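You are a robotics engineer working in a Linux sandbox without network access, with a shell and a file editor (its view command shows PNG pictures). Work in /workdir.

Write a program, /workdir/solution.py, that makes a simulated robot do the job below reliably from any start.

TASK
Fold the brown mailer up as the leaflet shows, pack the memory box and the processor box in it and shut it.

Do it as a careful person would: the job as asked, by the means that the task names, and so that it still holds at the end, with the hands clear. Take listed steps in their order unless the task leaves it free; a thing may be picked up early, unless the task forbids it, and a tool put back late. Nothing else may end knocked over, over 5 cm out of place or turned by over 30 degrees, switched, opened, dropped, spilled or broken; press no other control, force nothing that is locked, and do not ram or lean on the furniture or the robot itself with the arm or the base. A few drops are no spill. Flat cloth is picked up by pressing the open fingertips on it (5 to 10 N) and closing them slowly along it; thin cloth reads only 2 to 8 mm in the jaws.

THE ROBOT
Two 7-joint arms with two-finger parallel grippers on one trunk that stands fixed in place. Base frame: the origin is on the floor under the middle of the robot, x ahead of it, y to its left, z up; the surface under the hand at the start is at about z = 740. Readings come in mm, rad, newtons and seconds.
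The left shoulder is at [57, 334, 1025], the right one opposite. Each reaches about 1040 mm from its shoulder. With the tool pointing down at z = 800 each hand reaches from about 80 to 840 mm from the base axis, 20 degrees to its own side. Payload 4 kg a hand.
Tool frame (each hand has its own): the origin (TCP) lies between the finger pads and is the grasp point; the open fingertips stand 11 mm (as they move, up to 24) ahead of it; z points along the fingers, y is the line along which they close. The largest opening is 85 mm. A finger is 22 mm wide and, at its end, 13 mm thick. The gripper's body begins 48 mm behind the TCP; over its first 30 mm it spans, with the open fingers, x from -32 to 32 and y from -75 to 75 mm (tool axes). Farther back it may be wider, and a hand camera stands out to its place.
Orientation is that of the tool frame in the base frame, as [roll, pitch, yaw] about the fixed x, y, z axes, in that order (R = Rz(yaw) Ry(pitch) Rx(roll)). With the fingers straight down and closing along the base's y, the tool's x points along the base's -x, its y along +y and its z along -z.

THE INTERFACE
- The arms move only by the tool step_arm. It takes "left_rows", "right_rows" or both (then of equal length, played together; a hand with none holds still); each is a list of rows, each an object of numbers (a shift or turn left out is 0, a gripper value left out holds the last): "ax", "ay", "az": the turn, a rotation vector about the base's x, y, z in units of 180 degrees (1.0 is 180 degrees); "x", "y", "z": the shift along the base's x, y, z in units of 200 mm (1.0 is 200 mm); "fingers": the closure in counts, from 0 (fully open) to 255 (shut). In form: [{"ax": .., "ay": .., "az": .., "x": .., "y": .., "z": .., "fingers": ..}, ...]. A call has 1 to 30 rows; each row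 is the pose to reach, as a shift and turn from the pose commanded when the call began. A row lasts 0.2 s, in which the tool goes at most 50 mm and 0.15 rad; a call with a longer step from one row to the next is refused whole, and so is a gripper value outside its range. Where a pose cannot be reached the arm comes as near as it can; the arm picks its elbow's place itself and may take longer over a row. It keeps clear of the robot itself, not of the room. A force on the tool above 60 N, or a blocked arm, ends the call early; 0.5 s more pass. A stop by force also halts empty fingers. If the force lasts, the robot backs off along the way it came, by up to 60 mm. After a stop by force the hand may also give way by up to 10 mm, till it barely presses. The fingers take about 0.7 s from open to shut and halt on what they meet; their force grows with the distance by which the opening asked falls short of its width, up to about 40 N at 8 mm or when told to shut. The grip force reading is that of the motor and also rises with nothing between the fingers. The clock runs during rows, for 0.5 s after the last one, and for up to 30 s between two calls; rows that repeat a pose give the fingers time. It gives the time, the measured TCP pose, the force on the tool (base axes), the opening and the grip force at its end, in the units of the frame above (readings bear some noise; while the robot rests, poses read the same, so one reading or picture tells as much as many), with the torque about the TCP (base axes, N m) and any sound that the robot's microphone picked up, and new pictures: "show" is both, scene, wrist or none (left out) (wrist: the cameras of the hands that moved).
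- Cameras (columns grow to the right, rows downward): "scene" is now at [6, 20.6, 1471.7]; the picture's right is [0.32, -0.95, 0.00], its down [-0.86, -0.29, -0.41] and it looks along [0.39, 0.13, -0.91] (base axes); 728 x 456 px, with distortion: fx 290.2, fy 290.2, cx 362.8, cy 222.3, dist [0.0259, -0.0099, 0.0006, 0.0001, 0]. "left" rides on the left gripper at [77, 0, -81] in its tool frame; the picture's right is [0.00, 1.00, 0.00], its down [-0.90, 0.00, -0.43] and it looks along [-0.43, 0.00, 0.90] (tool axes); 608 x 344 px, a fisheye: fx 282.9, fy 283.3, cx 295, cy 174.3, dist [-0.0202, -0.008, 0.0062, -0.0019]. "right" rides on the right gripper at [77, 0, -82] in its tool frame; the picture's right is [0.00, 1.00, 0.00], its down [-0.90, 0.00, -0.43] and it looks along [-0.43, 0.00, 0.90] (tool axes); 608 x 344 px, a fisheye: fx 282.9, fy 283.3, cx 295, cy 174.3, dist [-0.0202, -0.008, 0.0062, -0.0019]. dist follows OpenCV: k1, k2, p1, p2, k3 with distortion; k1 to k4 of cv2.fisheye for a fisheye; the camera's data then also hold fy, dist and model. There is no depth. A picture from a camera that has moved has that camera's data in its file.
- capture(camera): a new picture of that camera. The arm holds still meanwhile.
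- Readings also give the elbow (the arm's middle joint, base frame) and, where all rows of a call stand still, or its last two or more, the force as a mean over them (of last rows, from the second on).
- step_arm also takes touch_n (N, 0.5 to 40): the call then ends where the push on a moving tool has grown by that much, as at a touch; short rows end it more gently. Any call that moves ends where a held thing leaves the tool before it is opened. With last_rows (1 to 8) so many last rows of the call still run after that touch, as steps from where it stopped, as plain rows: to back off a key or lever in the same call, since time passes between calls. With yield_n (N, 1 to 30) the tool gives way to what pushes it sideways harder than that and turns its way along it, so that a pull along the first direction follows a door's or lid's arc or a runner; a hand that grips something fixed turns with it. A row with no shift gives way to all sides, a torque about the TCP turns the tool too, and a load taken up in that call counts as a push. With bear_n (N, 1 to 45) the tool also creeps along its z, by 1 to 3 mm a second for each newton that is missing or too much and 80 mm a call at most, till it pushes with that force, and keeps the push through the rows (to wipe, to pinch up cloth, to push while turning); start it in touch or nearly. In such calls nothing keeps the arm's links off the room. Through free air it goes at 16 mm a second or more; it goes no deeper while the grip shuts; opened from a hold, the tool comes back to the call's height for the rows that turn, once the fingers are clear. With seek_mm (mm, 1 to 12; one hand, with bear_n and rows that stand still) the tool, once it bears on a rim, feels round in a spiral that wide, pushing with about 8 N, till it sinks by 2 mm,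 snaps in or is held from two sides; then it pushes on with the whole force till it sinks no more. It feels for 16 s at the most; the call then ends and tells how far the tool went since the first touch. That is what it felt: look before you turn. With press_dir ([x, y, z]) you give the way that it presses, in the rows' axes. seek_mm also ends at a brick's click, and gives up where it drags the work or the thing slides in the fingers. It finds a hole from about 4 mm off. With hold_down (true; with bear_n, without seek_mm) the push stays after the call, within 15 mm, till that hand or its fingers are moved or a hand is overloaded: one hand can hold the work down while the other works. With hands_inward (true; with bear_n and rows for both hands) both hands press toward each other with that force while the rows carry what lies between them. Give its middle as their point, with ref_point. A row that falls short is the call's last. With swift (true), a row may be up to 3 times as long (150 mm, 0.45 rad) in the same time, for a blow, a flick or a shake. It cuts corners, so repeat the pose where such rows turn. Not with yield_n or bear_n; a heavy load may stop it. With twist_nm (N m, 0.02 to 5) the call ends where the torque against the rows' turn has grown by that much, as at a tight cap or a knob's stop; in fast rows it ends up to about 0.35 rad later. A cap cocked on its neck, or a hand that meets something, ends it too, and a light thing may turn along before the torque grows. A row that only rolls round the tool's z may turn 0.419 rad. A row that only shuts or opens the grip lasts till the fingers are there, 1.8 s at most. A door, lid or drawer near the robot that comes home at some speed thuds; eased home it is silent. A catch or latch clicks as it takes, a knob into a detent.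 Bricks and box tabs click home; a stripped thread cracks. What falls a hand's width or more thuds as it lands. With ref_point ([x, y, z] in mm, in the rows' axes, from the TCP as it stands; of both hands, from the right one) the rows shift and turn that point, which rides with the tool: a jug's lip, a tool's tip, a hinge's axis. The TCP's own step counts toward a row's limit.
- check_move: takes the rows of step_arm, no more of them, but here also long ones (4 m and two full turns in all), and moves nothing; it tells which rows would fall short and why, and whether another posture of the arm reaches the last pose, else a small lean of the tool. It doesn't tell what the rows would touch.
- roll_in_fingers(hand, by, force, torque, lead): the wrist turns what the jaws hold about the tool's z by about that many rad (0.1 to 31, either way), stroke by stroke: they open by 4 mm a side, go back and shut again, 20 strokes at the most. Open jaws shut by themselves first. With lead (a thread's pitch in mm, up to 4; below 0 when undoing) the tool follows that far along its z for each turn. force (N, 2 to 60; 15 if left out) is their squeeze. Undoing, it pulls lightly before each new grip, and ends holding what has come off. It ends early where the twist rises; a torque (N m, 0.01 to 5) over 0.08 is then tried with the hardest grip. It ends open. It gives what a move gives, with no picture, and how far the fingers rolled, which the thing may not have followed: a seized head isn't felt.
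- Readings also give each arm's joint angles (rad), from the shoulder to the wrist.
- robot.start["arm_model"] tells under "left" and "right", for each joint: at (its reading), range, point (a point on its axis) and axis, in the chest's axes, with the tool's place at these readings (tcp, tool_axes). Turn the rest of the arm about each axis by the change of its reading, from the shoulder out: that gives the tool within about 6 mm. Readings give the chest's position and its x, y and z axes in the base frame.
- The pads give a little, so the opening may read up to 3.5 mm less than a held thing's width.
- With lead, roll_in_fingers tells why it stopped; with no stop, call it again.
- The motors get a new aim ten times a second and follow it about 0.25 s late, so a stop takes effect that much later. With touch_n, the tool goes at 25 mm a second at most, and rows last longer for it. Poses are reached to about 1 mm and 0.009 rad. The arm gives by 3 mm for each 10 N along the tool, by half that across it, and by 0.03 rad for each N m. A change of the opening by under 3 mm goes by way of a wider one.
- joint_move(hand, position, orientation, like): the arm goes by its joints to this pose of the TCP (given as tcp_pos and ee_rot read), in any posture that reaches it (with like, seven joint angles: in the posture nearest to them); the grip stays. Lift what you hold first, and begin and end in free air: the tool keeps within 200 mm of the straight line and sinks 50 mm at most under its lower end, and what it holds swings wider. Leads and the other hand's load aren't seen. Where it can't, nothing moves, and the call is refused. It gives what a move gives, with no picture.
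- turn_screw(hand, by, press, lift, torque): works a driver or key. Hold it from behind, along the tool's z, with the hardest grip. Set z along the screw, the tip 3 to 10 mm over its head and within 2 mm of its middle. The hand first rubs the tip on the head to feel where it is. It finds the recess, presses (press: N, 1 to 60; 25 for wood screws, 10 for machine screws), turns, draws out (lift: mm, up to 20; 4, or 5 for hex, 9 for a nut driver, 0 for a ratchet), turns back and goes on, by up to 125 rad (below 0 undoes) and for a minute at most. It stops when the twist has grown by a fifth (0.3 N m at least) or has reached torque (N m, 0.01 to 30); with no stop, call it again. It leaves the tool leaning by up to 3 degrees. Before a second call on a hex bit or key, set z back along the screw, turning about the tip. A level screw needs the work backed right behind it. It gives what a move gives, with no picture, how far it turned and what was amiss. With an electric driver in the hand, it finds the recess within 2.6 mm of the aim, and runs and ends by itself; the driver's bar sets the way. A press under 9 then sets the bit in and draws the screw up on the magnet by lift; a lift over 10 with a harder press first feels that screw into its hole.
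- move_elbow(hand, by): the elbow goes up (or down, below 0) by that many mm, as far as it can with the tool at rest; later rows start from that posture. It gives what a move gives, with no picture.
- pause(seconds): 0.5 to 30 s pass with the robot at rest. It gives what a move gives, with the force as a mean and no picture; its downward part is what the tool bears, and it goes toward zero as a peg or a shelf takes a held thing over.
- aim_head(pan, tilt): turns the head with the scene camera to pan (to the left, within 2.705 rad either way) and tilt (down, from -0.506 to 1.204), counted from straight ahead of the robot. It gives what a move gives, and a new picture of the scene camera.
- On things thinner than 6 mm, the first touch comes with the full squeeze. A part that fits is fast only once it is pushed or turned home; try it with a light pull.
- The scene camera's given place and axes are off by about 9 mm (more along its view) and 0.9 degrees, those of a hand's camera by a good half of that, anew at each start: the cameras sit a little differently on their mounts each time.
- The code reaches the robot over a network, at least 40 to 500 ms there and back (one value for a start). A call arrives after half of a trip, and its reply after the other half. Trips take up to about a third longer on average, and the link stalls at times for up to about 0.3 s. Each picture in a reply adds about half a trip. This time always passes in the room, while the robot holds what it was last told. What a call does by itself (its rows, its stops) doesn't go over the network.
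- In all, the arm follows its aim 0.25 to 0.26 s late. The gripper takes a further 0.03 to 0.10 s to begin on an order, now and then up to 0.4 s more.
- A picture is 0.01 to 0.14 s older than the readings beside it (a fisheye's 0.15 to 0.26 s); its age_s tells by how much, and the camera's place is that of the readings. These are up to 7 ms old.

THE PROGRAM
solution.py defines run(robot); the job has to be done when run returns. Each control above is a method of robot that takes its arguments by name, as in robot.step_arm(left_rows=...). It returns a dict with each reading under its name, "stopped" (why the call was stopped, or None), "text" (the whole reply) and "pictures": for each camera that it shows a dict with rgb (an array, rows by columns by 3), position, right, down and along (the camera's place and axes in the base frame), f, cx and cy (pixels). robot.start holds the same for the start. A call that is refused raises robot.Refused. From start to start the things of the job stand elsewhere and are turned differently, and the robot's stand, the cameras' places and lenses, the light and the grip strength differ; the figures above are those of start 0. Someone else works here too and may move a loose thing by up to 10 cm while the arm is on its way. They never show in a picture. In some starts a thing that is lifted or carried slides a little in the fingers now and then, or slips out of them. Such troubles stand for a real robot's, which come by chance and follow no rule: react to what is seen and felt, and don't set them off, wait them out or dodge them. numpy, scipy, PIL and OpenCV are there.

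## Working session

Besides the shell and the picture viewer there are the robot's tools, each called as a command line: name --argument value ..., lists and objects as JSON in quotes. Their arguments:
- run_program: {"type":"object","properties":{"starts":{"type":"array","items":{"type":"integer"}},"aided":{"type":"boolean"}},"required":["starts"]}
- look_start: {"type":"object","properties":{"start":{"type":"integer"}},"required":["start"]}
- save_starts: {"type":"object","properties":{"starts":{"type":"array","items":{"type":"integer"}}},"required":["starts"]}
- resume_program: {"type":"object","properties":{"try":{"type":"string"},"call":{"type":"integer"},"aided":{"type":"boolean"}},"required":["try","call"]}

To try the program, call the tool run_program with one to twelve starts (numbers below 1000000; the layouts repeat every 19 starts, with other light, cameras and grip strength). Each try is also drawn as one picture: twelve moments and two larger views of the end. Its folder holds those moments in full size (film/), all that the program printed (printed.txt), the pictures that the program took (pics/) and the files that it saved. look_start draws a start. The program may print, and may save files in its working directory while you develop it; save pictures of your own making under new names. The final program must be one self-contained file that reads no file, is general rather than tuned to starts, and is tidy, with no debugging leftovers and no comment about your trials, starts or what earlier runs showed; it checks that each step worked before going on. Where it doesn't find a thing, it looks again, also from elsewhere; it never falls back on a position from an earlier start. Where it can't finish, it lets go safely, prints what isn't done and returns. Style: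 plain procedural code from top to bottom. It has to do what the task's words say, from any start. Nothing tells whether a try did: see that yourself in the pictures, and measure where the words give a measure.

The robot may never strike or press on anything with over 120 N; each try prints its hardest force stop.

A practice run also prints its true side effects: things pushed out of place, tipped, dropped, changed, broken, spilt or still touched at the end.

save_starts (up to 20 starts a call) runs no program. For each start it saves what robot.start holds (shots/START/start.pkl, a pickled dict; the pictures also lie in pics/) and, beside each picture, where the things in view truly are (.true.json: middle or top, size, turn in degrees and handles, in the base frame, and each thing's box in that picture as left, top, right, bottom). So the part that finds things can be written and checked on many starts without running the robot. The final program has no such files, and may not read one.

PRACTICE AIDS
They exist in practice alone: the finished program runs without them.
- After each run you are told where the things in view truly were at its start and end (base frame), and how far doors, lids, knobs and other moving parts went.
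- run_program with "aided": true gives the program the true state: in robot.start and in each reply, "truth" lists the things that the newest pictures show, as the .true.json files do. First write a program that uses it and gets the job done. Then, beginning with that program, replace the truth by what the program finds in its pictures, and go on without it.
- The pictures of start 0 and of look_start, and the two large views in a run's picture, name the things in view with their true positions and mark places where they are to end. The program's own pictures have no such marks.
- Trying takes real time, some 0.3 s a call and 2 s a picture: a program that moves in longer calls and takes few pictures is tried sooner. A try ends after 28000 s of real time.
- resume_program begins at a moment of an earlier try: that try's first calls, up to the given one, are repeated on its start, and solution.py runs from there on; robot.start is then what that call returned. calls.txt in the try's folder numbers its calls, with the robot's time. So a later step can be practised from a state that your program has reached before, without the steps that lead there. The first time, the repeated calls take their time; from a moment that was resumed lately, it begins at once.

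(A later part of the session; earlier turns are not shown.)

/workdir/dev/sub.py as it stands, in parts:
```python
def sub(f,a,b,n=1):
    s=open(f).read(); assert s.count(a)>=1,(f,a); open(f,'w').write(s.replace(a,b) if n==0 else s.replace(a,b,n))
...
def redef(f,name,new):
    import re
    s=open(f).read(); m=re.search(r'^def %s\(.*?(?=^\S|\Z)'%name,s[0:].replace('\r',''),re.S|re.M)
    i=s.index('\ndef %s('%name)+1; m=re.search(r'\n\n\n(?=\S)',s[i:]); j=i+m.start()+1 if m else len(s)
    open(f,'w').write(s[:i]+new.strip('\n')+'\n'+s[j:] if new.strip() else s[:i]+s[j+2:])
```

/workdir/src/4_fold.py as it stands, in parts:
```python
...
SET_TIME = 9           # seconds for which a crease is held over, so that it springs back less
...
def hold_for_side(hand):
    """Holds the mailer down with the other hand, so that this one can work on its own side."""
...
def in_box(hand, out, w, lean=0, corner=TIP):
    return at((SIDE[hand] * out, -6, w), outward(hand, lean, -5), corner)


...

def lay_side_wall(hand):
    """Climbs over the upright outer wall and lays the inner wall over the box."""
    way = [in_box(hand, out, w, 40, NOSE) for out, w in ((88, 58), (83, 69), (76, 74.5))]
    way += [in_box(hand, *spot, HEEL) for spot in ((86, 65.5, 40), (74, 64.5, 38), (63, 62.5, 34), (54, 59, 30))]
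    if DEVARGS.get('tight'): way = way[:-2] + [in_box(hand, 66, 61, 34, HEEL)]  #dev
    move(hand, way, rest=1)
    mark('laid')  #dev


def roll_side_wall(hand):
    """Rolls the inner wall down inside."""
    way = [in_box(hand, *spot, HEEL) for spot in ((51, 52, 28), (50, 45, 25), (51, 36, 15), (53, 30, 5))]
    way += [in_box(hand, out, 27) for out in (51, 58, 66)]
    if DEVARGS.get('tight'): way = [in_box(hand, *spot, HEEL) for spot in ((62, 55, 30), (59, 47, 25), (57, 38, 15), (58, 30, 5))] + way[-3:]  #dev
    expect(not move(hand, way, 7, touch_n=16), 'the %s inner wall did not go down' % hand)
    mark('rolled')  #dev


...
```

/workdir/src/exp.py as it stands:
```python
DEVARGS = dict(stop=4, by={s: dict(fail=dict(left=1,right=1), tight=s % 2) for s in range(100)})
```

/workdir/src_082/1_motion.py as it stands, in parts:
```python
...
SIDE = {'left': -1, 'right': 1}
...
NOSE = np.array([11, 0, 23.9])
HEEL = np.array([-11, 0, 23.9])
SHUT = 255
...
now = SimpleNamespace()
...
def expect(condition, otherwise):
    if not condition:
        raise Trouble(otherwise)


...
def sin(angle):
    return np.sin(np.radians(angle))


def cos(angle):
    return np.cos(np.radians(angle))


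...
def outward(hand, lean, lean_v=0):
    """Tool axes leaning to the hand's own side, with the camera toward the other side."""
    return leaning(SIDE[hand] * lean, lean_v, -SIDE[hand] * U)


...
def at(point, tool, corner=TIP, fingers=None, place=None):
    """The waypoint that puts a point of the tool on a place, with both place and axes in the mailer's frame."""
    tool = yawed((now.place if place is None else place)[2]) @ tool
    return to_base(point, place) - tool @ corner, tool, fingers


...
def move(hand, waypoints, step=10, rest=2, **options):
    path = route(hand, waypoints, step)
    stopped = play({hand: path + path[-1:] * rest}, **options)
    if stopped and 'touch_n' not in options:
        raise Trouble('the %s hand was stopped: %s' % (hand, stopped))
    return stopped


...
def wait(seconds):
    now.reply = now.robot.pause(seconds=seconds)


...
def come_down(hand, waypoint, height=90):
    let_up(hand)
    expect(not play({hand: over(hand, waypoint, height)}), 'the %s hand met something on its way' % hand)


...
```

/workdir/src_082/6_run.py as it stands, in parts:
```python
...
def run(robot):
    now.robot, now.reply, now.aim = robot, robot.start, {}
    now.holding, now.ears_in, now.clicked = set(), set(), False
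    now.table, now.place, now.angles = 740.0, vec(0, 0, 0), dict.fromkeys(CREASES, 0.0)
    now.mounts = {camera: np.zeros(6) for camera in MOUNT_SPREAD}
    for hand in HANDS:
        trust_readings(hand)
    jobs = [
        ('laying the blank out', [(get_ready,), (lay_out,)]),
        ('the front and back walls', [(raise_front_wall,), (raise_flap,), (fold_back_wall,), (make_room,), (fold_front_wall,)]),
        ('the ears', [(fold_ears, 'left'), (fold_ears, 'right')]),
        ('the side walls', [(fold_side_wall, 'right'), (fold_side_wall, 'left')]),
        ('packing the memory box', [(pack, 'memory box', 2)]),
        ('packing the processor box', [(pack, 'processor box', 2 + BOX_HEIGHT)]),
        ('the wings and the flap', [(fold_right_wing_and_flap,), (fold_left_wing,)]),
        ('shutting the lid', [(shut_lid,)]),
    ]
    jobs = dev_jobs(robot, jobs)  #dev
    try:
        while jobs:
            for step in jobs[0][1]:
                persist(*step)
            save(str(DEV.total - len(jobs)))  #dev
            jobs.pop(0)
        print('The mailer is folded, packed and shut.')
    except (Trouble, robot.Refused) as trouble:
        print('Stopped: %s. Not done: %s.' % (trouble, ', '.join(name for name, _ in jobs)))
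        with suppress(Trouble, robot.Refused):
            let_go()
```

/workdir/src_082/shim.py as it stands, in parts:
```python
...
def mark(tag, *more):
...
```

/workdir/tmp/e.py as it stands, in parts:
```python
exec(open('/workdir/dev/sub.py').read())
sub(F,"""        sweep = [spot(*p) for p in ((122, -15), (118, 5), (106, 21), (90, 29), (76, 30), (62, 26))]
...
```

run_program --starts '[0,1,4,7,32,51,6,9]' --aided true

```text
start 0: the program ran to its end; ended at 789 s after 392 calls; force stops 1, the hardest at 60 N; side effects: none; picture: runs/085_start0/film.png
truly, at the start (base frame, mm): brown mailer middle [383.0, -87.0, 741.0], turned -55.0 degrees; memory box middle [308.0, 270.0, 748.0], turned -96.0 degrees; brown mailer inside top [386.0, -84.0, 742.0], turned -55.0 degrees; processor box middle [418.0, 173.0, 748.0], turned 90.0 degrees; brown mailer right back ear middle [507.0, -128.0, 741.0], turned to 0.0 degrees (shut 90.0, open 0.0); brown mailer right wall top middle [466.0, -204.0, 741.0], turned to -0.0 degrees (shut 90.0, open 0.0); brown mailer right inner wall middle [483.0, -228.0, 741.0], turned to -0.0 degrees (shut 90.0, open 0.0); brown mailer right outer wall middle [448.0, -180.0, 741.0], turned to -0.0 degrees (shut 90.0, open 0.0); brown mailer right lid wing middle [568.0, -75.0, 741.0], turned to 0.0 degrees (shut 90.0, open 0.0); brown mailer right front ear middle [380.0, -217.0, 741.0], turned to -0.0 degrees (shut 90.0, open 0.0); brown mailer back wall middle [447.0, -41.0, 741.0], turned to -0.0 degrees (shut 90.0, open 0.0); brown mailer lid middle [511.0, 4.0, 741.0], turned to -0.0 degrees (shut 90.0, open 0.0); brown mailer front wall middle [318.0, -132.0, 741.0], turned to 0.0 degrees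 (shut 90.0, open 0.0); key switch middle [439.0, 424.0, 756.0], turned -90.0 degrees; rubber stamp middle [635.0, 265.0, 779.0], turned -100.0 degrees; key switch middle [395.0, 424.0, 756.0], turned -90.0 degrees
truly, at the end (base frame, mm): brown mailer middle [428.0, -134.0, 741.0], turned -90.0 degrees; memory box middle [308.0, 270.0, 748.0], turned -96.0 degrees; brown mailer inside top [432.0, -134.0, 742.0], turned -90.0 degrees; processor box middle [418.0, 173.0, 748.0], turned 90.0 degrees; brown mailer right lid wing middle [492.0, -232.0, 847.0], turned to 0.1 degrees (shut 90.0, open 0.0); brown mailer tuck flap middle [505.0, -134.0, 918.0], turned to -20.3 degrees (shut 90.0, open 0.0); brown mailer lid middle [492.0, -134.0, 846.0], turned to 6.8 degrees (shut 90.0, open 0.0); brown mailer left lid wing middle [491.0, -36.0, 847.0], turned to 0.1 degrees (shut 90.0, open 0.0); brown mailer right front ear middle [395.0, -222.0, 770.0], turned to 80.4 degrees (shut 90.0, open 0.0); brown mailer right back ear middle [462.0, -219.0, 771.0], turned to 86.7 degrees (shut 90.0, open 0.0); brown mailer right inner wall middle [428.0, -284.0, 771.0], turned to 80.2 degrees (shut 90.0, open 0.0); brown mailer front wall middle [372.0, -135.0, 768.0], turned to 81.1 degrees (shut 90.0, open 0.0); brown mailer left inner wall middle [427.0, 40.0, 742.0], turned to 0.7 degrees (shut 90.0, open 0.0); brown mailer left front ear middle [394.0, -50.0, 770.0], turned to 87.1 degrees (shut 90.0, open 0.0); brown mailer left wall top middle [427.0, 10.0, 741.0], turned to 1.3 degrees (shut 90.0, open 0.0); brown mailer right outer wall middle [428.0, -248.0, 742.0], turned to 3.0 degrees (shut 90.0, open 0.0)
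truly, parts that move: brown mailer right back ear turns from 90 (shut) to 0 (open) degrees: 0 at the start, -5.1 to 146.3 on the way, 86.7 at the end; brown mailer right wall top turns from 90 (shut) to 0 (open) degrees: -0 at the start, -4 to 13.8 on the way, 0.8 at the end; brown mailer right inner wall turns from 90 (shut) to 0 (open) degrees: -0 at the start, -0 to 135.5 on the way, 80.2 at the end; brown mailer right outer wall turns from 90 (shut) to 0 (open) degrees: -0 at the start, -0.2 to 6.4 on the way, 3 at the end; brown mailer right lid wing turns from 90 (shut) to 0 (open) degrees: 0 at the start, 0 to 0.2 on the way, 0.1 at the end; brown mailer right front ear turns from 90 (shut) to 0 (open) degrees: -0 at the start, -25.9 to 149.2 on the way, 80.4 at the end; brown mailer back wall turns from 90 (shut) to 0 (open) degrees: -0 at the start, -0 to 148.1 on the way, 79.7 at the end; brown mailer lid turns from 90 (shut) to 0 (open) degrees: -0 at the start, -0.1 to 22.3 on the way, 6.8 at the end
Stopped: the right inner wall is not in the box. Not done: the side walls.

start 1: the program ran to its end; ended at 807 s after 373 calls; force stops 0; side effects: none; picture: runs/085_start1/film.png
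truly, at the start (base frame, mm): brown mailer middle [359.0, -205.0, 741.0], turned -64.0 degrees; memory box middle [288.0, 150.0, 748.0], turned -11.0 degrees; brown mailer inside top [363.0, -203.0, 742.0], turned -64.0 degrees; processor box middle [358.0, 28.0, 748.0], turned -179.0 degrees; rubber stamp middle [635.0, 115.0, 779.0], turned -100.0 degrees; key switch middle [439.0, 274.0, 756.0], turned -90.0 degrees; key switch middle [395.0, 274.0, 756.0], turned -90.0 degrees; brown mailer left lid wing middle [458.0, -47.0, 741.0], turned to 0.0 degrees (shut 90.0, open 0.0); brown mailer right wall top middle [423.0, -335.0, 741.0], turned to -0.0 degrees (shut 90.0, open 0.0); key switch middle [439.0, 316.0, 756.0], turned -90.0 degrees; brown mailer right outer wall middle [409.0, -308.0, 741.0], turned to -0.0 degrees (shut 90.0, open 0.0); brown mailer right inner wall middle [436.0, -361.0, 741.0], turned to -0.0 degrees (shut 90.0, open 0.0); brown mailer right back ear middle [475.0, -266.0, 741.0], turned to 0.0 degrees (shut 90.0, open 0.0); key switch middle [351.0, 274.0, 756.0], turned -90.0 degrees; key switch middle [395.0, 316.0, 756.0], turned -90.0 degrees; brown mailer right front ear middle [336.0, -334.0, 741.0], turned to -0.0 degrees (shut 90.0, open 0.0)
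truly, at the end (base frame, mm): brown mailer middle [420.0, -137.0, 741.0], turned -90.0 degrees; memory box middle [288.0, 150.0, 748.0], turned -11.0 degrees; brown mailer inside top [424.0, -137.0, 742.0], turned -90.0 degrees; processor box middle [531.0, 153.0, 748.0], turned -179.0 degrees; brown mailer right lid wing middle [488.0, -235.0, 847.0], turned to 0.1 degrees (shut 90.0, open 0.0); brown mailer tuck flap middle [503.0, -137.0, 918.0], turned to -19.6 degrees (shut 90.0, open 0.0); brown mailer lid middle [488.0, -137.0, 845.0], turned to 6.8 degrees (shut 90.0, open 0.0); brown mailer left lid wing middle [488.0, -39.0, 847.0], turned to 0.1 degrees (shut 90.0, open 0.0); brown mailer right front ear middle [387.0, -223.0, 770.0], turned to 82.3 degrees (shut 90.0, open 0.0); brown mailer right back ear middle [455.0, -222.0, 771.0], turned to 86.3 degrees (shut 90.0, open 0.0); brown mailer right inner wall middle [420.0, -286.0, 771.0], turned to 79.4 degrees (shut 90.0, open 0.0); brown mailer front wall middle [365.0, -137.0, 768.0], turned to 81.4 degrees (shut 90.0, open 0.0); brown mailer left inner wall middle [421.0, 37.0, 742.0], turned to 0.7 degrees (shut 90.0, open 0.0); brown mailer left front ear middle [388.0, -52.0, 770.0], turned to 87.4 degrees (shut 90.0, open 0.0); brown mailer left wall top middle [421.0, 7.0, 741.0], turned to 1.2 degrees (shut 90.0, open 0.0); brown mailer left back ear middle [456.0, -53.0, 771.0], turned to 88.2 degrees (shut 90.0, open 0.0)
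truly, parts that move: brown mailer left lid wing turns from 90 (shut) to 0 (open) degrees: 0 at the start, 0 to 0.1 on the way, 0.1 at the end; brown mailer right wall top turns from 90 (shut) to 0 (open) degrees: -0 at the start, -2.6 to 13.4 on the way, 2.2 at the end; brown mailer right outer wall turns from 90 (shut) to 0 (open) degrees: -0 at the start, -0.2 to 6.4 on the way, 2.9 at the end; brown mailer right inner wall turns from 90 (shut) to 0 (open) degrees: -0 at the start, -0 to 134.3 on the way, 79.4 at the end; brown mailer right back ear turns from 90 (shut) to 0 (open) degrees: 0 at the start, -1.2 to 146.7 on the way, 86.3 at the end; brown mailer right front ear turns from 90 (shut) to 0 (open) degrees: -0 at the start, -27.6 to 146.2 on the way, 82.3 at the end; brown mailer back wall turns from 90 (shut) to 0 (open) degrees: -0 at the start, -0 to 146.7 on the way, 77.8 at the end; brown mailer front wall turns from 90 (shut) to 0 (open) degrees: 0 at the start, 0 to 152.3 on the way, 81.4 at the end
Stopped: the right inner wall is not in the box. Not done: the side walls.

start 4: the program ran to its end; ended at 824 s after 399 calls; force stops 0; side effects: none; picture: runs/085_start4/film.png
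truly, at the start (base frame, mm): brown mailer middle [385.0, -75.0, 741.0], turned -95.0 degrees; memory box middle [566.0, 289.0, 748.0], turned 109.0 degrees; brown mailer inside top [389.0, -75.0, 742.0], turned -95.0 degrees; processor box middle [592.0, 172.0, 748.0], turned -65.0 degrees; key switch middle [451.0, 424.0, 756.0], turned -90.0 degrees; key switch middle [495.0, 424.0, 756.0], turned -90.0 degrees; key switch middle [407.0, 424.0, 756.0], turned -90.0 degrees; key switch middle [539.0, 424.0, 756.0], turned -90.0 degrees; switch holder middle [473.0, 445.0, 747.0], turned -90.0 degrees; key switch middle [451.0, 466.0, 756.0], turned -90.0 degrees; key switch middle [495.0, 466.0, 756.0], turned -90.0 degrees; key switch middle [407.0, 466.0, 756.0], turned -90.0 degrees; key switch middle [539.0, 466.0, 756.0], turned -90.0 degrees; brown mailer back wall middle [464.0, -82.0, 741.0], turned to -0.0 degrees (shut 90.0, open 0.0); brown mailer right back ear middle [453.0, -187.0, 741.0], turned to 0.0 degrees (shut 90.0, open 0.0); brown mailer lid middle [541.0, -88.0, 741.0], turned to -0.0 degrees (shut 90.0, open 0.0)
truly, at the end (base frame, mm): brown mailer middle [448.0, -135.0, 741.0], turned -92.0 degrees; memory box middle [566.0, 289.0, 748.0], turned 109.0 degrees; brown mailer inside top [452.0, -135.0, 742.0], turned -92.0 degrees; processor box middle [592.0, 172.0, 748.0], turned -65.0 degrees; brown mailer right lid wing middle [510.0, -236.0, 847.0], turned to 0.1 degrees (shut 90.0, open 0.0); brown mailer tuck flap middle [527.0, -138.0, 918.0], turned to -20.8 degrees (shut 90.0, open 0.0); brown mailer lid middle [513.0, -138.0, 846.0], turned to 7.0 degrees (shut 90.0, open 0.0); brown mailer left lid wing middle [517.0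, -39.0, 847.0], turned to 0.1 degrees (shut 90.0, open 0.0); brown mailer right front ear middle [413.0, -221.0, 770.0], turned to 80.4 degrees (shut 90.0, open 0.0); brown mailer right back ear middle [480.0, -222.0, 771.0], turned to 85.3 degrees (shut 90.0, open 0.0); brown mailer right inner wall middle [443.0, -286.0, 769.0], turned to 79.0 degrees (shut 90.0, open 0.0); brown mailer front wall middle [394.0, -134.0, 768.0], turned to 82.7 degrees (shut 90.0, open 0.0); brown mailer left inner wall middle [454.0, 38.0, 742.0], turned to 0.6 degrees (shut 90.0, open 0.0); brown mailer left front ear middle [419.0, -50.0, 770.0], turned to 87.9 degrees (shut 90.0, open 0.0); brown mailer left wall top middle [453.0, 9.0, 741.0], turned to 1.3 degrees (shut 90.0, open 0.0); brown mailer left back ear middle [485.0, -51.0, 771.0], turned to 85.0 degrees (shut 90.0, open 0.0)
truly, parts that move: brown mailer back wall turns from 90 (shut) to 0 (open) degrees: -0 at the start, -0 to 147.4 on the way, 78.9 at the end; brown mailer right back ear turns from 90 (shut) to 0 (open) degrees: 0 at the start, -1.2 to 144.6 on the way, 85.3 at the end; brown mailer lid turns from 90 (shut) to 0 (open) degrees: -0 at the start, -0.1 to 22 on the way, 7 at the end; brown mailer right inner wall turns from 90 (shut) to 0 (open) degrees: -0 at the start, -0 to 136.3 on the way, 79 at the end; brown mailer right wall top turns from 90 (shut) to 0 (open) degrees: -0 at the start, -4.2 to 14 on the way, 0.7 at the end; brown mailer front wall turns from 90 (shut) to 0 (open) degrees: -0 at the start, -0 to 151.3 on the way, 82.7 at the end; brown mailer right outer wall turns from 90 (shut) to 0 (open) degrees: -0 at the start, -1.4 to 4.3 on the way, 0.8 at the end; brown mailer left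 outer wall turns from 90 (shut) to 0 (open) degrees: -0 at the start, -0.2 to 0.5 on the way, -0 at the end
Stopped: the right inner wall is not in the box. Not done: the side walls.

start 7: the program ran to its end; ended at 858 s after 380 calls; force stops 0; side effects: none; picture: runs/085_start7/film.png
truly, at the start (base frame, mm): brown mailer middle [443.0, -113.0, 741.0], turned 139.0 degrees; memory box middle [333.0, 119.0, 748.0], turned -119.0 degrees; brown mailer inside top [441.0, -116.0, 742.0], turned 139.0 degrees; processor box middle [467.0, 187.0, 748.0], turned 117.0 degrees; brown mailer left outer wall middle [529.0, -188.0, 741.0], turned to -0.0 degrees (shut 90.0, open 0.0); brown mailer left wall top middle [552.0, -207.0, 741.0], turned to -0.0 degrees (shut 90.0, open 0.0); brown mailer left back ear middle [473.0, -241.0, 741.0], turned to 0.0 degrees (shut 90.0, open 0.0); brown mailer left inner wall middle [575.0, -227.0, 741.0], turned to -0.0 degrees (shut 90.0, open 0.0); brown mailer left front ear middle [574.0, -124.0, 741.0], turned to -0.0 degrees (shut 90.0, open 0.0); key switch middle [489.0, 324.0, 756.0], turned -90.0 degrees; brown mailer back wall middle [391.0, -173.0, 741.0], turned to -0.0 degrees (shut 90.0, open 0.0); brown mailer front wall middle [495.0, -54.0, 741.0], turned to 0.0 degrees (shut 90.0, open 0.0); key switch middle [445.0, 324.0, 756.0], turned -90.0 degrees; brown mailer left lid wing middle [414.0, -297.0, 741.0], turned to 0.0 degrees (shut 90.0, open 0.0); key switch middle [401.0, 324.0, 756.0], turned -90.0 degrees; rubber stamp middle [685.0, 165.0, 779.0], turned -100.0 degrees
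truly, at the end (base frame, mm): brown mailer middle [398.0, -130.0, 741.0], turned -92.0 degrees; memory box middle [585.0, 138.0, 748.0], turned -120.0 degrees; brown mailer inside top [402.0, -130.0, 742.0], turned -92.0 degrees; processor box middle [467.0, 187.0, 748.0], turned 117.0 degrees; brown mailer right lid wing middle [459.0, -230.0, 847.0], turned to 0.1 degrees (shut 90.0, open 0.0); brown mailer tuck flap middle [474.0, -133.0, 918.0], turned to -21.4 degrees (shut 90.0, open 0.0); brown mailer lid middle [461.0, -132.0, 846.0], turned to 7.4 degrees (shut 90.0, open 0.0); brown mailer left lid wing middle [464.0, -34.0, 847.0], turned to 0.1 degrees (shut 90.0, open 0.0); brown mailer right front ear middle [361.0, -216.0, 771.0], turned to 81.1 degrees (shut 90.0, open 0.0); brown mailer right back ear middle [429.0, -216.0, 771.0], turned to 87.2 degrees (shut 90.0, open 0.0); brown mailer right inner wall middle [393.0, -279.0, 772.0], turned to 80.1 degrees (shut 90.0, open 0.0); brown mailer front wall middle [342.0, -129.0, 768.0], turned to 79.9 degrees (shut 90.0, open 0.0); brown mailer left inner wall middle [403.0, 44.0, 742.0], turned to 0.7 degrees (shut 90.0, open 0.0); brown mailer left front ear middle [366.0, -45.0, 771.0], turned to 86.5 degrees (shut 90.0, open 0.0); brown mailer left wall top middle [402.0, 14.0, 741.0], turned to 1.2 degrees (shut 90.0, open 0.0); brown mailer right outer wall middle [394.0, -244.0, 743.0], turned to 3.4 degrees (shut 90.0, open 0.0)
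truly, parts that move: brown mailer left outer wall turns from 90 (shut) to 0 (open) degrees: -0 at the start, -0.7 to 0.2 on the way, 0 at the end; brown mailer left wall top turns from 90 (shut) to 0 (open) degrees: -0 at the start, -0.2 to 2.8 on the way, 1.2 at the end; brown mailer left back ear turns from 90 (shut) to 0 (open) degrees: 0 at the start, -15 to 147.8 on the way, 87.2 at the end; brown mailer left inner wall turns from 90 (shut) to 0 (open) degrees: -0 at the start, -0 to 1.1 on the way, 0.7 at the end; brown mailer left front ear turns from 90 (shut) to 0 (open) degrees: -0 at the start, -26.9 to 146.8 on the way, 86.5 at the end; brown mailer back wall turns from 90 (shut) to 0 (open) degrees: -0 at the start, -0.1 to 147.9 on the way, 79.6 at the end; brown mailer front wall turns from 90 (shut) to 0 (open) degrees: 0 at the start, 0 to 152 on the way, 79.9 at the end; brown mailer left lid wing turns from 90 (shut) to 0 (open) degrees: 0 at the start, 0 to 0.2 on the way, 0.1 at the end
Stopped: the right inner wall is not in the box. Not done: the side walls.

start 32: the program ran to its end; ended at 920 s after 405 calls; force stops 0; side effects: none; picture: runs/085_start32/film.png
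truly, at the start (base frame, mm): brown mailer middle [407.0, -89.0, 741.0], turned -58.0 degrees; memory box middle [374.0, 217.0, 748.0], turned -75.0 degrees; brown mailer inside top [410.0, -87.0, 742.0], turned -58.0 degrees; processor box middle [492.0, 137.0, 750.0], turned 166.0 degrees; rubber stamp middle [635.0, 265.0, 779.0], turned -100.0 degrees; brown mailer right inner wall middle [499.0, -236.0, 741.0], turned to -0.0 degrees (shut 90.0, open 0.0); brown mailer right wall top middle [484.0, -211.0, 741.0], turned to -0.0 degrees (shut 90.0, open 0.0); key switch middle [439.0, 424.0, 756.0], turned -90.0 degrees; brown mailer right outer wall middle [467.0, -185.0, 741.0], turned to -0.0 degrees (shut 90.0, open 0.0); brown mailer left lid wing middle [488.0, 78.0, 741.0], turned to -0.0 degrees (shut 90.0, open 0.0); key switch middle [395.0, 424.0, 756.0], turned -90.0 degrees; brown mailer right back ear middle [528.0, -137.0, 741.0], turned to 0.0 degrees (shut 90.0, open 0.0); brown mailer right front ear middle [398.0, -220.0, 741.0], turned to -0.0 degrees (shut 90.0, open 0.0); key switch middle [351.0, 424.0, 756.0], turned -90.0 degrees; key switch middle [439.0, 466.0, 756.0], turned -90.0 degrees; key switch middle [395.0, 466.0, 756.0], turned -90.0 degrees
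truly, at the end (base frame, mm): brown mailer middle [420.0, -138.0, 741.0], turned -89.0 degrees; memory box middle [374.0, 217.0, 748.0], turned -75.0 degrees; brown mailer inside top [424.0, -138.0, 742.0], turned -89.0 degrees; processor box middle [509.0, 196.0, 748.0], turned 166.0 degrees; brown mailer right lid wing middle [487.0, -235.0, 847.0], turned to 0.1 degrees (shut 90.0, open 0.0); brown mailer tuck flap middle [499.0, -136.0, 918.0], turned to -20.4 degrees (shut 90.0, open 0.0); brown mailer lid middle [485.0, -136.0, 846.0], turned to 6.0 degrees (shut 90.0, open 0.0); brown mailer left lid wing middle [482.0, -38.0, 847.0], turned to 0.1 degrees (shut 90.0, open 0.0); brown mailer right front ear middle [389.0, -225.0, 770.0], turned to 83.3 degrees (shut 90.0, open 0.0); brown mailer right back ear middle [456.0, -222.0, 771.0], turned to 87.6 degrees (shut 90.0, open 0.0); brown mailer right inner wall middle [424.0, -287.0, 771.0], turned to 79.6 degrees (shut 90.0, open 0.0); brown mailer front wall middle [365.0, -140.0, 768.0], turned to 81.7 degrees (shut 90.0, open 0.0); brown mailer left inner wall middle [416.0, 36.0, 742.0], turned to 0.6 degrees (shut 90.0, open 0.0); brown mailer left front ear middle [385.0, -54.0, 770.0], turned to 87.0 degrees (shut 90.0, open 0.0); brown mailer left wall top middle [417.0, 6.0, 741.0], turned to 1.3 degrees (shut 90.0, open 0.0); brown mailer right outer wall middle [423.0, -252.0, 742.0], turned to 2.1 degrees (shut 90.0, open 0.0)
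truly, parts that move: brown mailer right inner wall turns from 90 (shut) to 0 (open) degrees: -0 at the start, -0 to 134.5 on the way, 79.6 at the end; brown mailer right wall top turns from 90 (shut) to 0 (open) degrees: -0 at the start, -2.4 to 14 on the way, 2.4 at the end; brown mailer right outer wall turns from 90 (shut) to 0 (open) degrees: -0 at the start, -0.6 to 6 on the way, 2.1 at the end; brown mailer left lid wing turns from 90 (shut) to 0 (open) degrees: -0 at the start, -0 to 0.2 on the way, 0.1 at the end; brown mailer right back ear turns from 90 (shut) to 0 (open) degrees: 0 at the start, -5.6 to 147.7 on the way, 87.6 at the end; brown mailer right front ear turns from 90 (shut) to 0 (open) degrees: -0 at the start, -26.5 to 149.1 on the way, 83.3 at the end; brown mailer back wall turns from 90 (shut) to 0 (open) degrees: -0 at the start, -0 to 148.1 on the way, 79.7 at the end; brown mailer front wall turns from 90 (shut) to 0 (open) degrees: -0 at the start, -0 to 151.9 on the way, 81.7 at the end
Stopped: the right inner wall is not in the box. Not done: the side walls.

start 51: the program ran to its end; ended at 860 s after 402 calls; force stops 0; side effects: none; picture: runs/085_start51/film.png
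truly, at the start (base frame, mm): brown mailer middle [407.0, -89.0, 741.0], turned -58.0 degrees; memory box middle [374.0, 217.0, 748.0], turned -75.0 degrees; brown mailer inside top [410.0, -87.0, 742.0], turned -58.0 degrees; processor box middle [492.0, 137.0, 750.0], turned 166.0 degrees; brown mailer right wall top middle [484.0, -211.0, 741.0], turned to -0.0 degrees (shut 90.0, open 0.0); brown mailer right inner wall middle [499.0, -236.0, 741.0], turned to -0.0 degrees (shut 90.0, open 0.0); brown mailer right outer wall middle [467.0, -185.0, 741.0], turned to -0.0 degrees (shut 90.0, open 0.0); brown mailer right back ear middle [528.0, -137.0, 741.0], turned to 0.0 degrees (shut 90.0, open 0.0); brown mailer right front ear middle [398.0, -220.0, 741.0], turned to -0.0 degrees (shut 90.0, open 0.0); rubber stamp middle [635.0, 265.0, 779.0], turned -100.0 degrees; brown mailer right lid wing middle [593.0, -88.0, 741.0], turned to 0.0 degrees (shut 90.0, open 0.0); brown mailer back wall middle [473.0, -47.0, 741.0], turned to -0.0 degrees (shut 90.0, open 0.0); brown mailer left lid wing middle [488.0, 78.0, 741.0], turned to -0.0 degrees (shut 90.0, open 0.0); brown mailer front wall middle [340.0, -131.0, 741.0], turned to -0.0 degrees (shut 90.0, open 0.0); brown mailer lid middle [539.0, -5.0, 741.0], turned to -0.0 degrees (shut 90.0, open 0.0); key switch middle [439.0, 424.0, 756.0], turned -90.0 degrees
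truly, at the end (base frame, mm): brown mailer middle [416.0, -135.0, 741.0], turned -90.0 degrees; memory box middle [374.0, 217.0, 748.0], turned -75.0 degrees; brown mailer inside top [420.0, -135.0, 742.0], turned -90.0 degrees; processor box middle [500.0, 197.0, 748.0], turned 165.0 degrees; brown mailer right lid wing middle [481.0, -234.0, 847.0], turned to 0.2 degrees (shut 90.0, open 0.0); brown mailer tuck flap middle [495.0, -135.0, 918.0], turned to -20.5 degrees (shut 90.0, open 0.0); brown mailer lid middle [481.0, -135.0, 846.0], turned to 7.1 degrees (shut 90.0, open 0.0); brown mailer left lid wing middle [481.0, -37.0, 847.0], turned to 0.2 degrees (shut 90.0, open 0.0); brown mailer right front ear middle [382.0, -222.0, 770.0], turned to 81.0 degrees (shut 90.0, open 0.0); brown mailer right back ear middle [450.0, -220.0, 771.0], turned to 85.9 degrees (shut 90.0, open 0.0); brown mailer right inner wall middle [416.0, -286.0, 770.0], turned to 79.6 degrees (shut 90.0, open 0.0); brown mailer front wall middle [361.0, -135.0, 768.0], turned to 80.9 degrees (shut 90.0, open 0.0); brown mailer left inner wall middle [416.0, 39.0, 742.0], turned to 0.6 degrees (shut 90.0, open 0.0); brown mailer left front ear middle [383.0, -51.0, 771.0], turned to 87.3 degrees (shut 90.0, open 0.0); brown mailer left wall top middle [416.0, 9.0, 741.0], turned to 1.3 degrees (shut 90.0, open 0.0); brown mailer right outer wall middle [416.0, -249.0, 742.0], turned to 1.5 degrees (shut 90.0, open 0.0)
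truly, parts that move: brown mailer right wall top turns from 90 (shut) to 0 (open) degrees: -0 at the start, -4.3 to 13.6 on the way, 0.8 at the end; brown mailer right inner wall turns from 90 (shut) to 0 (open) degrees: -0 at the start, -0 to 136.1 on the way, 79.6 at the end; brown mailer right outer wall turns from 90 (shut) to 0 (open) degrees: -0 at the start, -0.9 to 4.9 on the way, 1.5 at the end; brown mailer right back ear turns from 90 (shut) to 0 (open) degrees: 0 at the start, -1.2 to 145.6 on the way, 85.9 at the end; brown mailer right front ear turns from 90 (shut) to 0 (open) degrees: -0 at the start, -25.6 to 149.4 on the way, 81 at the end; brown mailer right lid wing turns from 90 (shut) to 0 (open) degrees: 0 at the start, 0 to 0.3 on the way, 0.2 at the end; brown mailer back wall turns from 90 (shut) to 0 (open) degrees: -0 at the start, -0 to 147.7 on the way, 79 at the end; brown mailer left lid wing turns from 90 (shut) to 0 (open) degrees: -0 at the start, -0.1 to 0.3 on the way, 0.2 at the end
Stopped: the right inner wall is not in the box. Not done: the side walls.

start 6: the program ran to its end; ended at 1072 s after 452 calls; force stops 0; side effects: none; picture: runs/085_start6/film.png
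truly, at the start (base frame, mm): brown mailer middle [384.0, -249.0, 741.0], turned -125.0 degrees; memory box middle [255.0, 42.0, 748.0], turned 73.0 degrees; brown mailer inside top [387.0, -252.0, 742.0], turned -125.0 degrees; processor box middle [402.0, 45.0, 748.0], turned 69.0 degrees; brown mailer right lid wing middle [458.0, -420.0, 741.0], turned to 0.0 degrees (shut 90.0, open 0.0); brown mailer tuck flap middle [574.0, -381.0, 741.0], turned to -0.0 degrees (shut 90.0, open 0.0); brown mailer left front ear middle [380.0, -119.0, 741.0], turned to -0.0 degrees (shut 90.0, open 0.0); stapler arm middle [759.0, -445.0, 781.0], turned to -0.0 degrees (shut 0.0, open 9.0); brown mailer lid middle [513.0, -339.0, 741.0], turned to -0.0 degrees (shut 90.0, open 0.0); brown mailer left inner wall middle [483.0, -106.0, 741.0], turned to -0.0 degrees (shut 90.0, open 0.0); brown mailer left wall top middle [466.0, -131.0, 741.0], turned to -0.0 degrees (shut 90.0, open 0.0); stapler middle [760.0, -445.0, 756.0], turned 175.0 degrees; brown mailer left outer wall middle [449.0, -156.0, 741.0], turned to 0.0 degrees (shut 90.0, open 0.0); brown mailer right back ear middle [387.0, -380.0, 741.0], turned to 0.0 degrees (shut 90.0, open 0.0); brown mailer front wall middle [319.0, -205.0, 741.0], turned to 0.0 degrees (shut 90.0, open 0.0); brown mailer back wall middle [449.0, -294.0, 741.0], turned to 0.0 degrees (shut 90.0, open 0.0)
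truly, at the end (base frame, mm): brown mailer middle [410.0, -129.0, 741.0], turned -93.0 degrees; memory box middle [298.0, 173.0, 748.0], turned 74.0 degrees; brown mailer inside top [414.0, -130.0, 742.0], turned -93.0 degrees; processor box middle [541.0, 130.0, 748.0], turned 69.0 degrees; brown mailer right lid wing middle [473.0, -231.0, 847.0], turned to 0.1 degrees (shut 90.0, open 0.0); brown mailer tuck flap middle [493.0, -133.0, 918.0], turned to -19.0 degrees (shut 90.0, open 0.0); brown mailer lid middle [477.0, -133.0, 845.0], turned to 5.7 degrees (shut 90.0, open 0.0); brown mailer left lid wing middle [482.0, -34.0, 847.0], turned to 0.1 degrees (shut 90.0, open 0.0); brown mailer right front ear middle [372.0, -216.0, 770.0], turned to 77.4 degrees (shut 90.0, open 0.0); brown mailer right back ear middle [440.0, -216.0, 771.0], turned to 86.6 degrees (shut 90.0, open 0.0); brown mailer right inner wall middle [403.0, -278.0, 773.0], turned to 79.0 degrees (shut 90.0, open 0.0); brown mailer front wall middle [355.0, -127.0, 768.0], turned to 81.5 degrees (shut 90.0, open 0.0); brown mailer left inner wall middle [418.0, 44.0, 742.0], turned to 0.6 degrees (shut 90.0, open 0.0); brown mailer left front ear middle [381.0, -41.0, 770.0], turned to 80.9 degrees (shut 90.0, open 0.0); brown mailer left wall top middle [417.0, 15.0, 741.0], turned to 1.3 degrees (shut 90.0, open 0.0); brown mailer right outer wall middle [404.0, -243.0, 743.0], turned to 4.6 degrees (shut 90.0, open 0.0)
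truly, parts that move: brown mailer right lid wing turns from 90 (shut) to 0 (open) degrees: 0 at the start, 0 to 0.2 on the way, 0.1 at the end; brown mailer tuck flap turns from 90 (shut) to 0 (open) degrees: -0 at the start, -76.4 to 95.2 on the way, -19 at the end; brown mailer left front ear turns from 90 (shut) to 0 (open) degrees: -0 at the start, -27.5 to 146.8 on the way, 80.9 at the end; stapler arm turns from 0 (shut) to 9 (open) degrees: -0 at the start, -0 to -0 on the way, -0 at the end; brown mailer lid turns from 90 (shut) to 0 (open) degrees: -0 at the start, -0.1 to 20.6 on the way, 5.7 at the end; brown mailer left inner wall turns from 90 (shut) to 0 (open) degrees: -0 at the start, -0 to 1 on the way, 0.6 at the end; brown mailer left wall top turns from 90 (shut) to 0 (open) degrees: -0 at the start, -0.4 to 2.5 on the way, 1.3 at the end; brown mailer left outer wall turns from 90 (shut) to 0 (open) degrees: 0 at the start, -0.7 to 0.6 on the way, -0 at the end
Stopped: the right inner wall is not in the box. Not done: the side walls.

start 9: the program ran to its end; ended at 932 s after 394 calls; force stops 0; side effects: none; picture: runs/085_start9/film.png
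truly, at the start (base frame, mm): brown mailer middle [337.0, -268.0, 741.0], turned -103.0 degrees; memory box middle [503.0, 16.0, 748.0], turned 3.0 degrees; brown mailer inside top [341.0, -269.0, 742.0], turned -103.0 degrees; processor box middle [515.0, -78.0, 748.0], turned -76.0 degrees; large knob middle [483.0, 468.0, 748.0], turned -90.0 degrees; small knob middle [483.0, 410.0, 748.0], turned -90.0 degrees; small knob middle [483.0, 352.0, 748.0], turned -90.0 degrees; leaflet middle [737.0, 410.0, 873.0], turned -90.0 degrees; keypad case middle [348.0, 410.0, 757.0], turned -90.0 degrees; brown mailer right lid wing middle [468.0, -400.0, 741.0], turned to 0.0 degrees (shut 90.0, open 0.0); brown mailer right back ear middle [388.0, -388.0, 741.0], turned to 0.0 degrees (shut 90.0, open 0.0); key switch middle [439.0, 266.0, 756.0], turned -90.0 degrees; stapler arm middle [759.0, -495.0, 781.0], turned to -0.0 degrees (shut 0.0, open 9.0); brown mailer right inner wall middle [297.0, -437.0, 741.0], turned to -0.0 degrees (shut 90.0, open 0.0); key switch middle [395.0, 266.0, 756.0], turned -90.0 degrees; stapler middle [760.0, -495.0, 756.0], turned 175.0 degrees
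truly, at the end (base frame, mm): brown mailer middle [421.0, -132.0, 741.0], turned -92.0 degrees; memory box middle [544.0, 244.0, 748.0], turned 2.0 degrees; brown mailer inside top [425.0, -132.0, 742.0], turned -92.0 degrees; processor box middle [552.0, 133.0, 748.0], turned -76.0 degrees; brown mailer right lid wing middle [480.0, -233.0, 847.0], turned to 0.1 degrees (shut 90.0, open 0.0); brown mailer tuck flap middle [497.0, -135.0, 919.0], turned to -18.9 degrees (shut 90.0, open 0.0); brown mailer lid middle [484.0, -135.0, 846.0], turned to 5.9 degrees (shut 90.0, open 0.0); brown mailer left lid wing middle [489.0, -37.0, 847.0], turned to 0.0 degrees (shut 90.0, open 0.0); brown mailer right front ear middle [384.0, -218.0, 770.0], turned to 78.7 degrees (shut 90.0, open 0.0); brown mailer right back ear middle [451.0, -218.0, 771.0], turned to 86.7 degrees (shut 90.0, open 0.0); brown mailer right inner wall middle [414.0, -283.0, 769.0], turned to 79.3 degrees (shut 90.0, open 0.0); brown mailer front wall middle [366.0, -130.0, 768.0], turned to 81.0 degrees (shut 90.0, open 0.0); brown mailer left inner wall middle [428.0, 42.0, 742.0], turned to 0.6 degrees (shut 90.0, open 0.0); brown mailer left front ear middle [391.0, -46.0, 770.0], turned to 87.3 degrees (shut 90.0, open 0.0); brown mailer left wall top middle [427.0, 12.0, 741.0], turned to 1.3 degrees (shut 90.0, open 0.0); brown mailer right outer wall middle [416.0, -246.0, 742.0], turned to 1.3 degrees (shut 90.0, open 0.0)
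truly, parts that move: brown mailer right lid wing turns from 90 (shut) to 0 (open) degrees: 0 at the start, 0 to 0.3 on the way, 0.1 at the end; brown mailer right back ear turns from 90 (shut) to 0 (open) degrees: 0 at the start, -7.5 to 146.1 on the way, 86.7 at the end; stapler arm turns from 0 (shut) to 9 (open) degrees: -0 at the start, -0 to -0 on the way, -0 at the end; brown mailer right inner wall turns from 90 (shut) to 0 (open) degrees: -0 at the start, -0 to 134.2 on the way, 79.3 at the end; brown mailer right wall top turns from 90 (shut) to 0 (open) degrees: -0 at the start, -3.8 to 13.4 on the way, 0.8 at the end; brown mailer right outer wall turns from 90 (shut) to 0 (open) degrees: -0 at the start, -1.1 to 5.2 on the way, 1.3 at the end; brown mailer right front ear turns from 90 (shut) to 0 (open) degrees: -0 at the start, -23.8 to 146.2 on the way, 78.7 at the end; brown mailer back wall turns from 90 (shut) to 0 (open) degrees: -0 at the start, -0 to 148.9 on the way, 80.4 at the end
Stopped: the right inner wall is not in the box. Not done: the side walls.
```

```bash
cd /workdir; cp src_082/4_fold.py src/4_fold.py; python3 - <<'E'
import sys; sys.path.insert(0,'/workdir/dev')
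from sub import *
redef(F,'lay_side_wall','''
def on_arc(hand, radius, angle):
    """The fingertip's upper edge at a distance and an angle from a side wall's foot."""
    point = SIDE[hand] * (85.7 + radius * cos(angle)), -0.06 * angle, 1 + radius * sin(angle)
    return at(point, outward(hand, 40, -angle / 20), NOSE, SHUT)


def set_outer_wall(hand):
    """Slides down a standing side wall to its outer wall, holds that upright till its crease has set, and climbs over it."""
    arc = (85, 60), (82, 40), (74, 28), (64, 29), (62, 40), (57, 55), (53, 70), (50, 86)
    expect(not move(hand, [on_arc(hand, *spot) for spot in arc], touch_n=14), 'the %s outer wall did not give way' % hand)
    mark('set')  #dev
    wait(SET_TIME)
    move(hand, [in_box(hand, out, w, 40, NOSE) for out, w in ((88, 58), (83, 69), (76, 74.5))], rest=0)
    mark('climbed')  #dev


def lay_side_wall(hand):
    """Gets under the raised inner wall and stands the side wall up. The fingertip's lower edge then takes over,
    nearer to the crease, where it draws the outer wall upright as it lays the inner wall over the box.
    Creases that have been folded before are too weak for that alone."""
    hold_for_side(hand)
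    come_down(hand, on_arc(hand, 127.5, 7.9), 100)
    arc = (108, 9.6), (99, 16), (95, 25), (93, 35), (91, 45), (87, 55), (83, 65), (80, 75), (79, 85)
    way = [on_arc(hand, *spot) for spot in arc] + [in_box(hand, 100, 65, 40, HEEL)]
    expect(not move(hand, way, rest=0, touch_n=14), 'the %s side wall did not give way' % hand)
    mark('stood')  #dev
    if hand in now.laid:
        set_outer_wall(hand)
    way = [in_box(hand, *spot, HEEL) for spot in ((86, 65.5, 40), (74, 64.5, 38), (63, 62.5, 34), (54, 59, 30))]
    if DEVARGS.get('tight') and hand in now.laid: way = way[:-2] + [in_box(hand, 66, 61, 34, HEEL)]  #dev
    DEVARGS['again'] = hand in now.laid  #dev
    now.laid.add(hand)
    move(hand, way, rest=1)
    mark('laid')  #dev
''')
sub(F,'''    expect(not move(hand, way, 7, touch_n=16), 'the %s inner wall did not go down' % hand)
''','''    if DEVARGS.get('tight') and DEVARGS['again']: way = [in_box(hand, *spot, HEEL) for spot in ((62, 55, 30), (59, 47, 25), (57, 38, 15), (58, 30, 5))] + way[-3:]  #dev
    expect(not move(hand, way, 7, touch_n=16), 'the %s inner wall did not go down' % hand)
    mark('rolled')  #dev
''')
sub('/workdir/src/6_run.py',"now.holding, now.ears_in, now.clicked = set(), set(), False","now.holding, now.ears_in, now.laid, now.clicked = set(), set(), set(), False")
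E
bash dev/b.sh; diff src/4_fold.py src_082/4_fold.py | head -70
```

```text
292,307d291
< def on_arc(hand, radius, angle):
<     """The fingertip's upper edge at a distance and an angle from a side wall's foot."""
<     point = SIDE[hand] * (85.7 + radius * cos(angle)), -0.06 * angle, 1 + radius * sin(angle)
<     return at(point, outward(hand, 40, -angle / 20), NOSE, SHUT)
< 
< 
< def set_outer_wall(hand):
<     """Slides down a standing side wall to its outer wall, holds that upright till its crease has set, and climbs over it."""
<     arc = (85, 60), (82, 40), (74, 28), (64, 29), (62, 40), (57, 55), (53, 70), (50, 86)
<     expect(not move(hand, [on_arc(hand, *spot) for spot in arc], touch_n=14), 'the %s outer wall did not give way' % hand)
<     mark('set')  #dev
<     wait(SET_TIME)
<     move(hand, [in_box(hand, out, w, 40, NOSE) for out, w in ((88, 58), (83, 69), (76, 74.5))], rest=0)
<     mark('climbed')  #dev
< 
< 
310,311c294,297
<     nearer to the crease, where it draws the outer wall upright as it lays the inner wall over the box.
<     Creases that have been folded before are too weak for that alone."""
---
>     nearer to the crease, where it draws the outer wall upright as it lays the inner wall over the box."""
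>     def on_arc(radius, a):
>         return at((SIDE[hand] * (85.7 + radius * cos(a)), -0.06 * a, 1 + radius * sin(a)), outward(hand, 40, -a / 20), NOSE, SHUT)
> 
313c299
<     come_down(hand, on_arc(hand, 127.5, 7.9), 100)
---
>     come_down(hand, on_arc(127.5, 7.9), 100)
315c301
<     way = [on_arc(hand, *spot) for spot in arc] + [in_box(hand, 100, 65, 40, HEEL)]
---
>     way = [on_arc(*spot) for spot in arc] + [in_box(hand, 100, 65, 40, HEEL)]
318,324c304
<     if hand in now.laid:
<         set_outer_wall(hand)
<     way = [in_box(hand, *spot, HEEL) for spot in ((86, 65.5, 40), (74, 64.5, 38), (63, 62.5, 34), (54, 59, 30))]
<     if DEVARGS.get('tight') and hand in now.laid: way = way[:-2] + [in_box(hand, 66, 61, 34, HEEL)]  #dev
<     DEVARGS['again'] = hand in now.laid  #dev
<     now.laid.add(hand)
<     move(hand, way, rest=1)
---
>     move(hand, [in_box(hand, *spot, HEEL) for spot in ((86, 65.5, 40), (74, 64.5, 38), (63, 62.5, 34), (54, 59, 30))], rest=1)
332d311
<     if DEVARGS.get('tight') and DEVARGS['again']: way = [in_box(hand, *spot, HEEL) for spot in ((62, 55, 30), (59, 47, 25), (57, 38, 15), (58, 30, 5))] + way[-3:]  #dev
334d312
<     mark('rolled')  #dev
```

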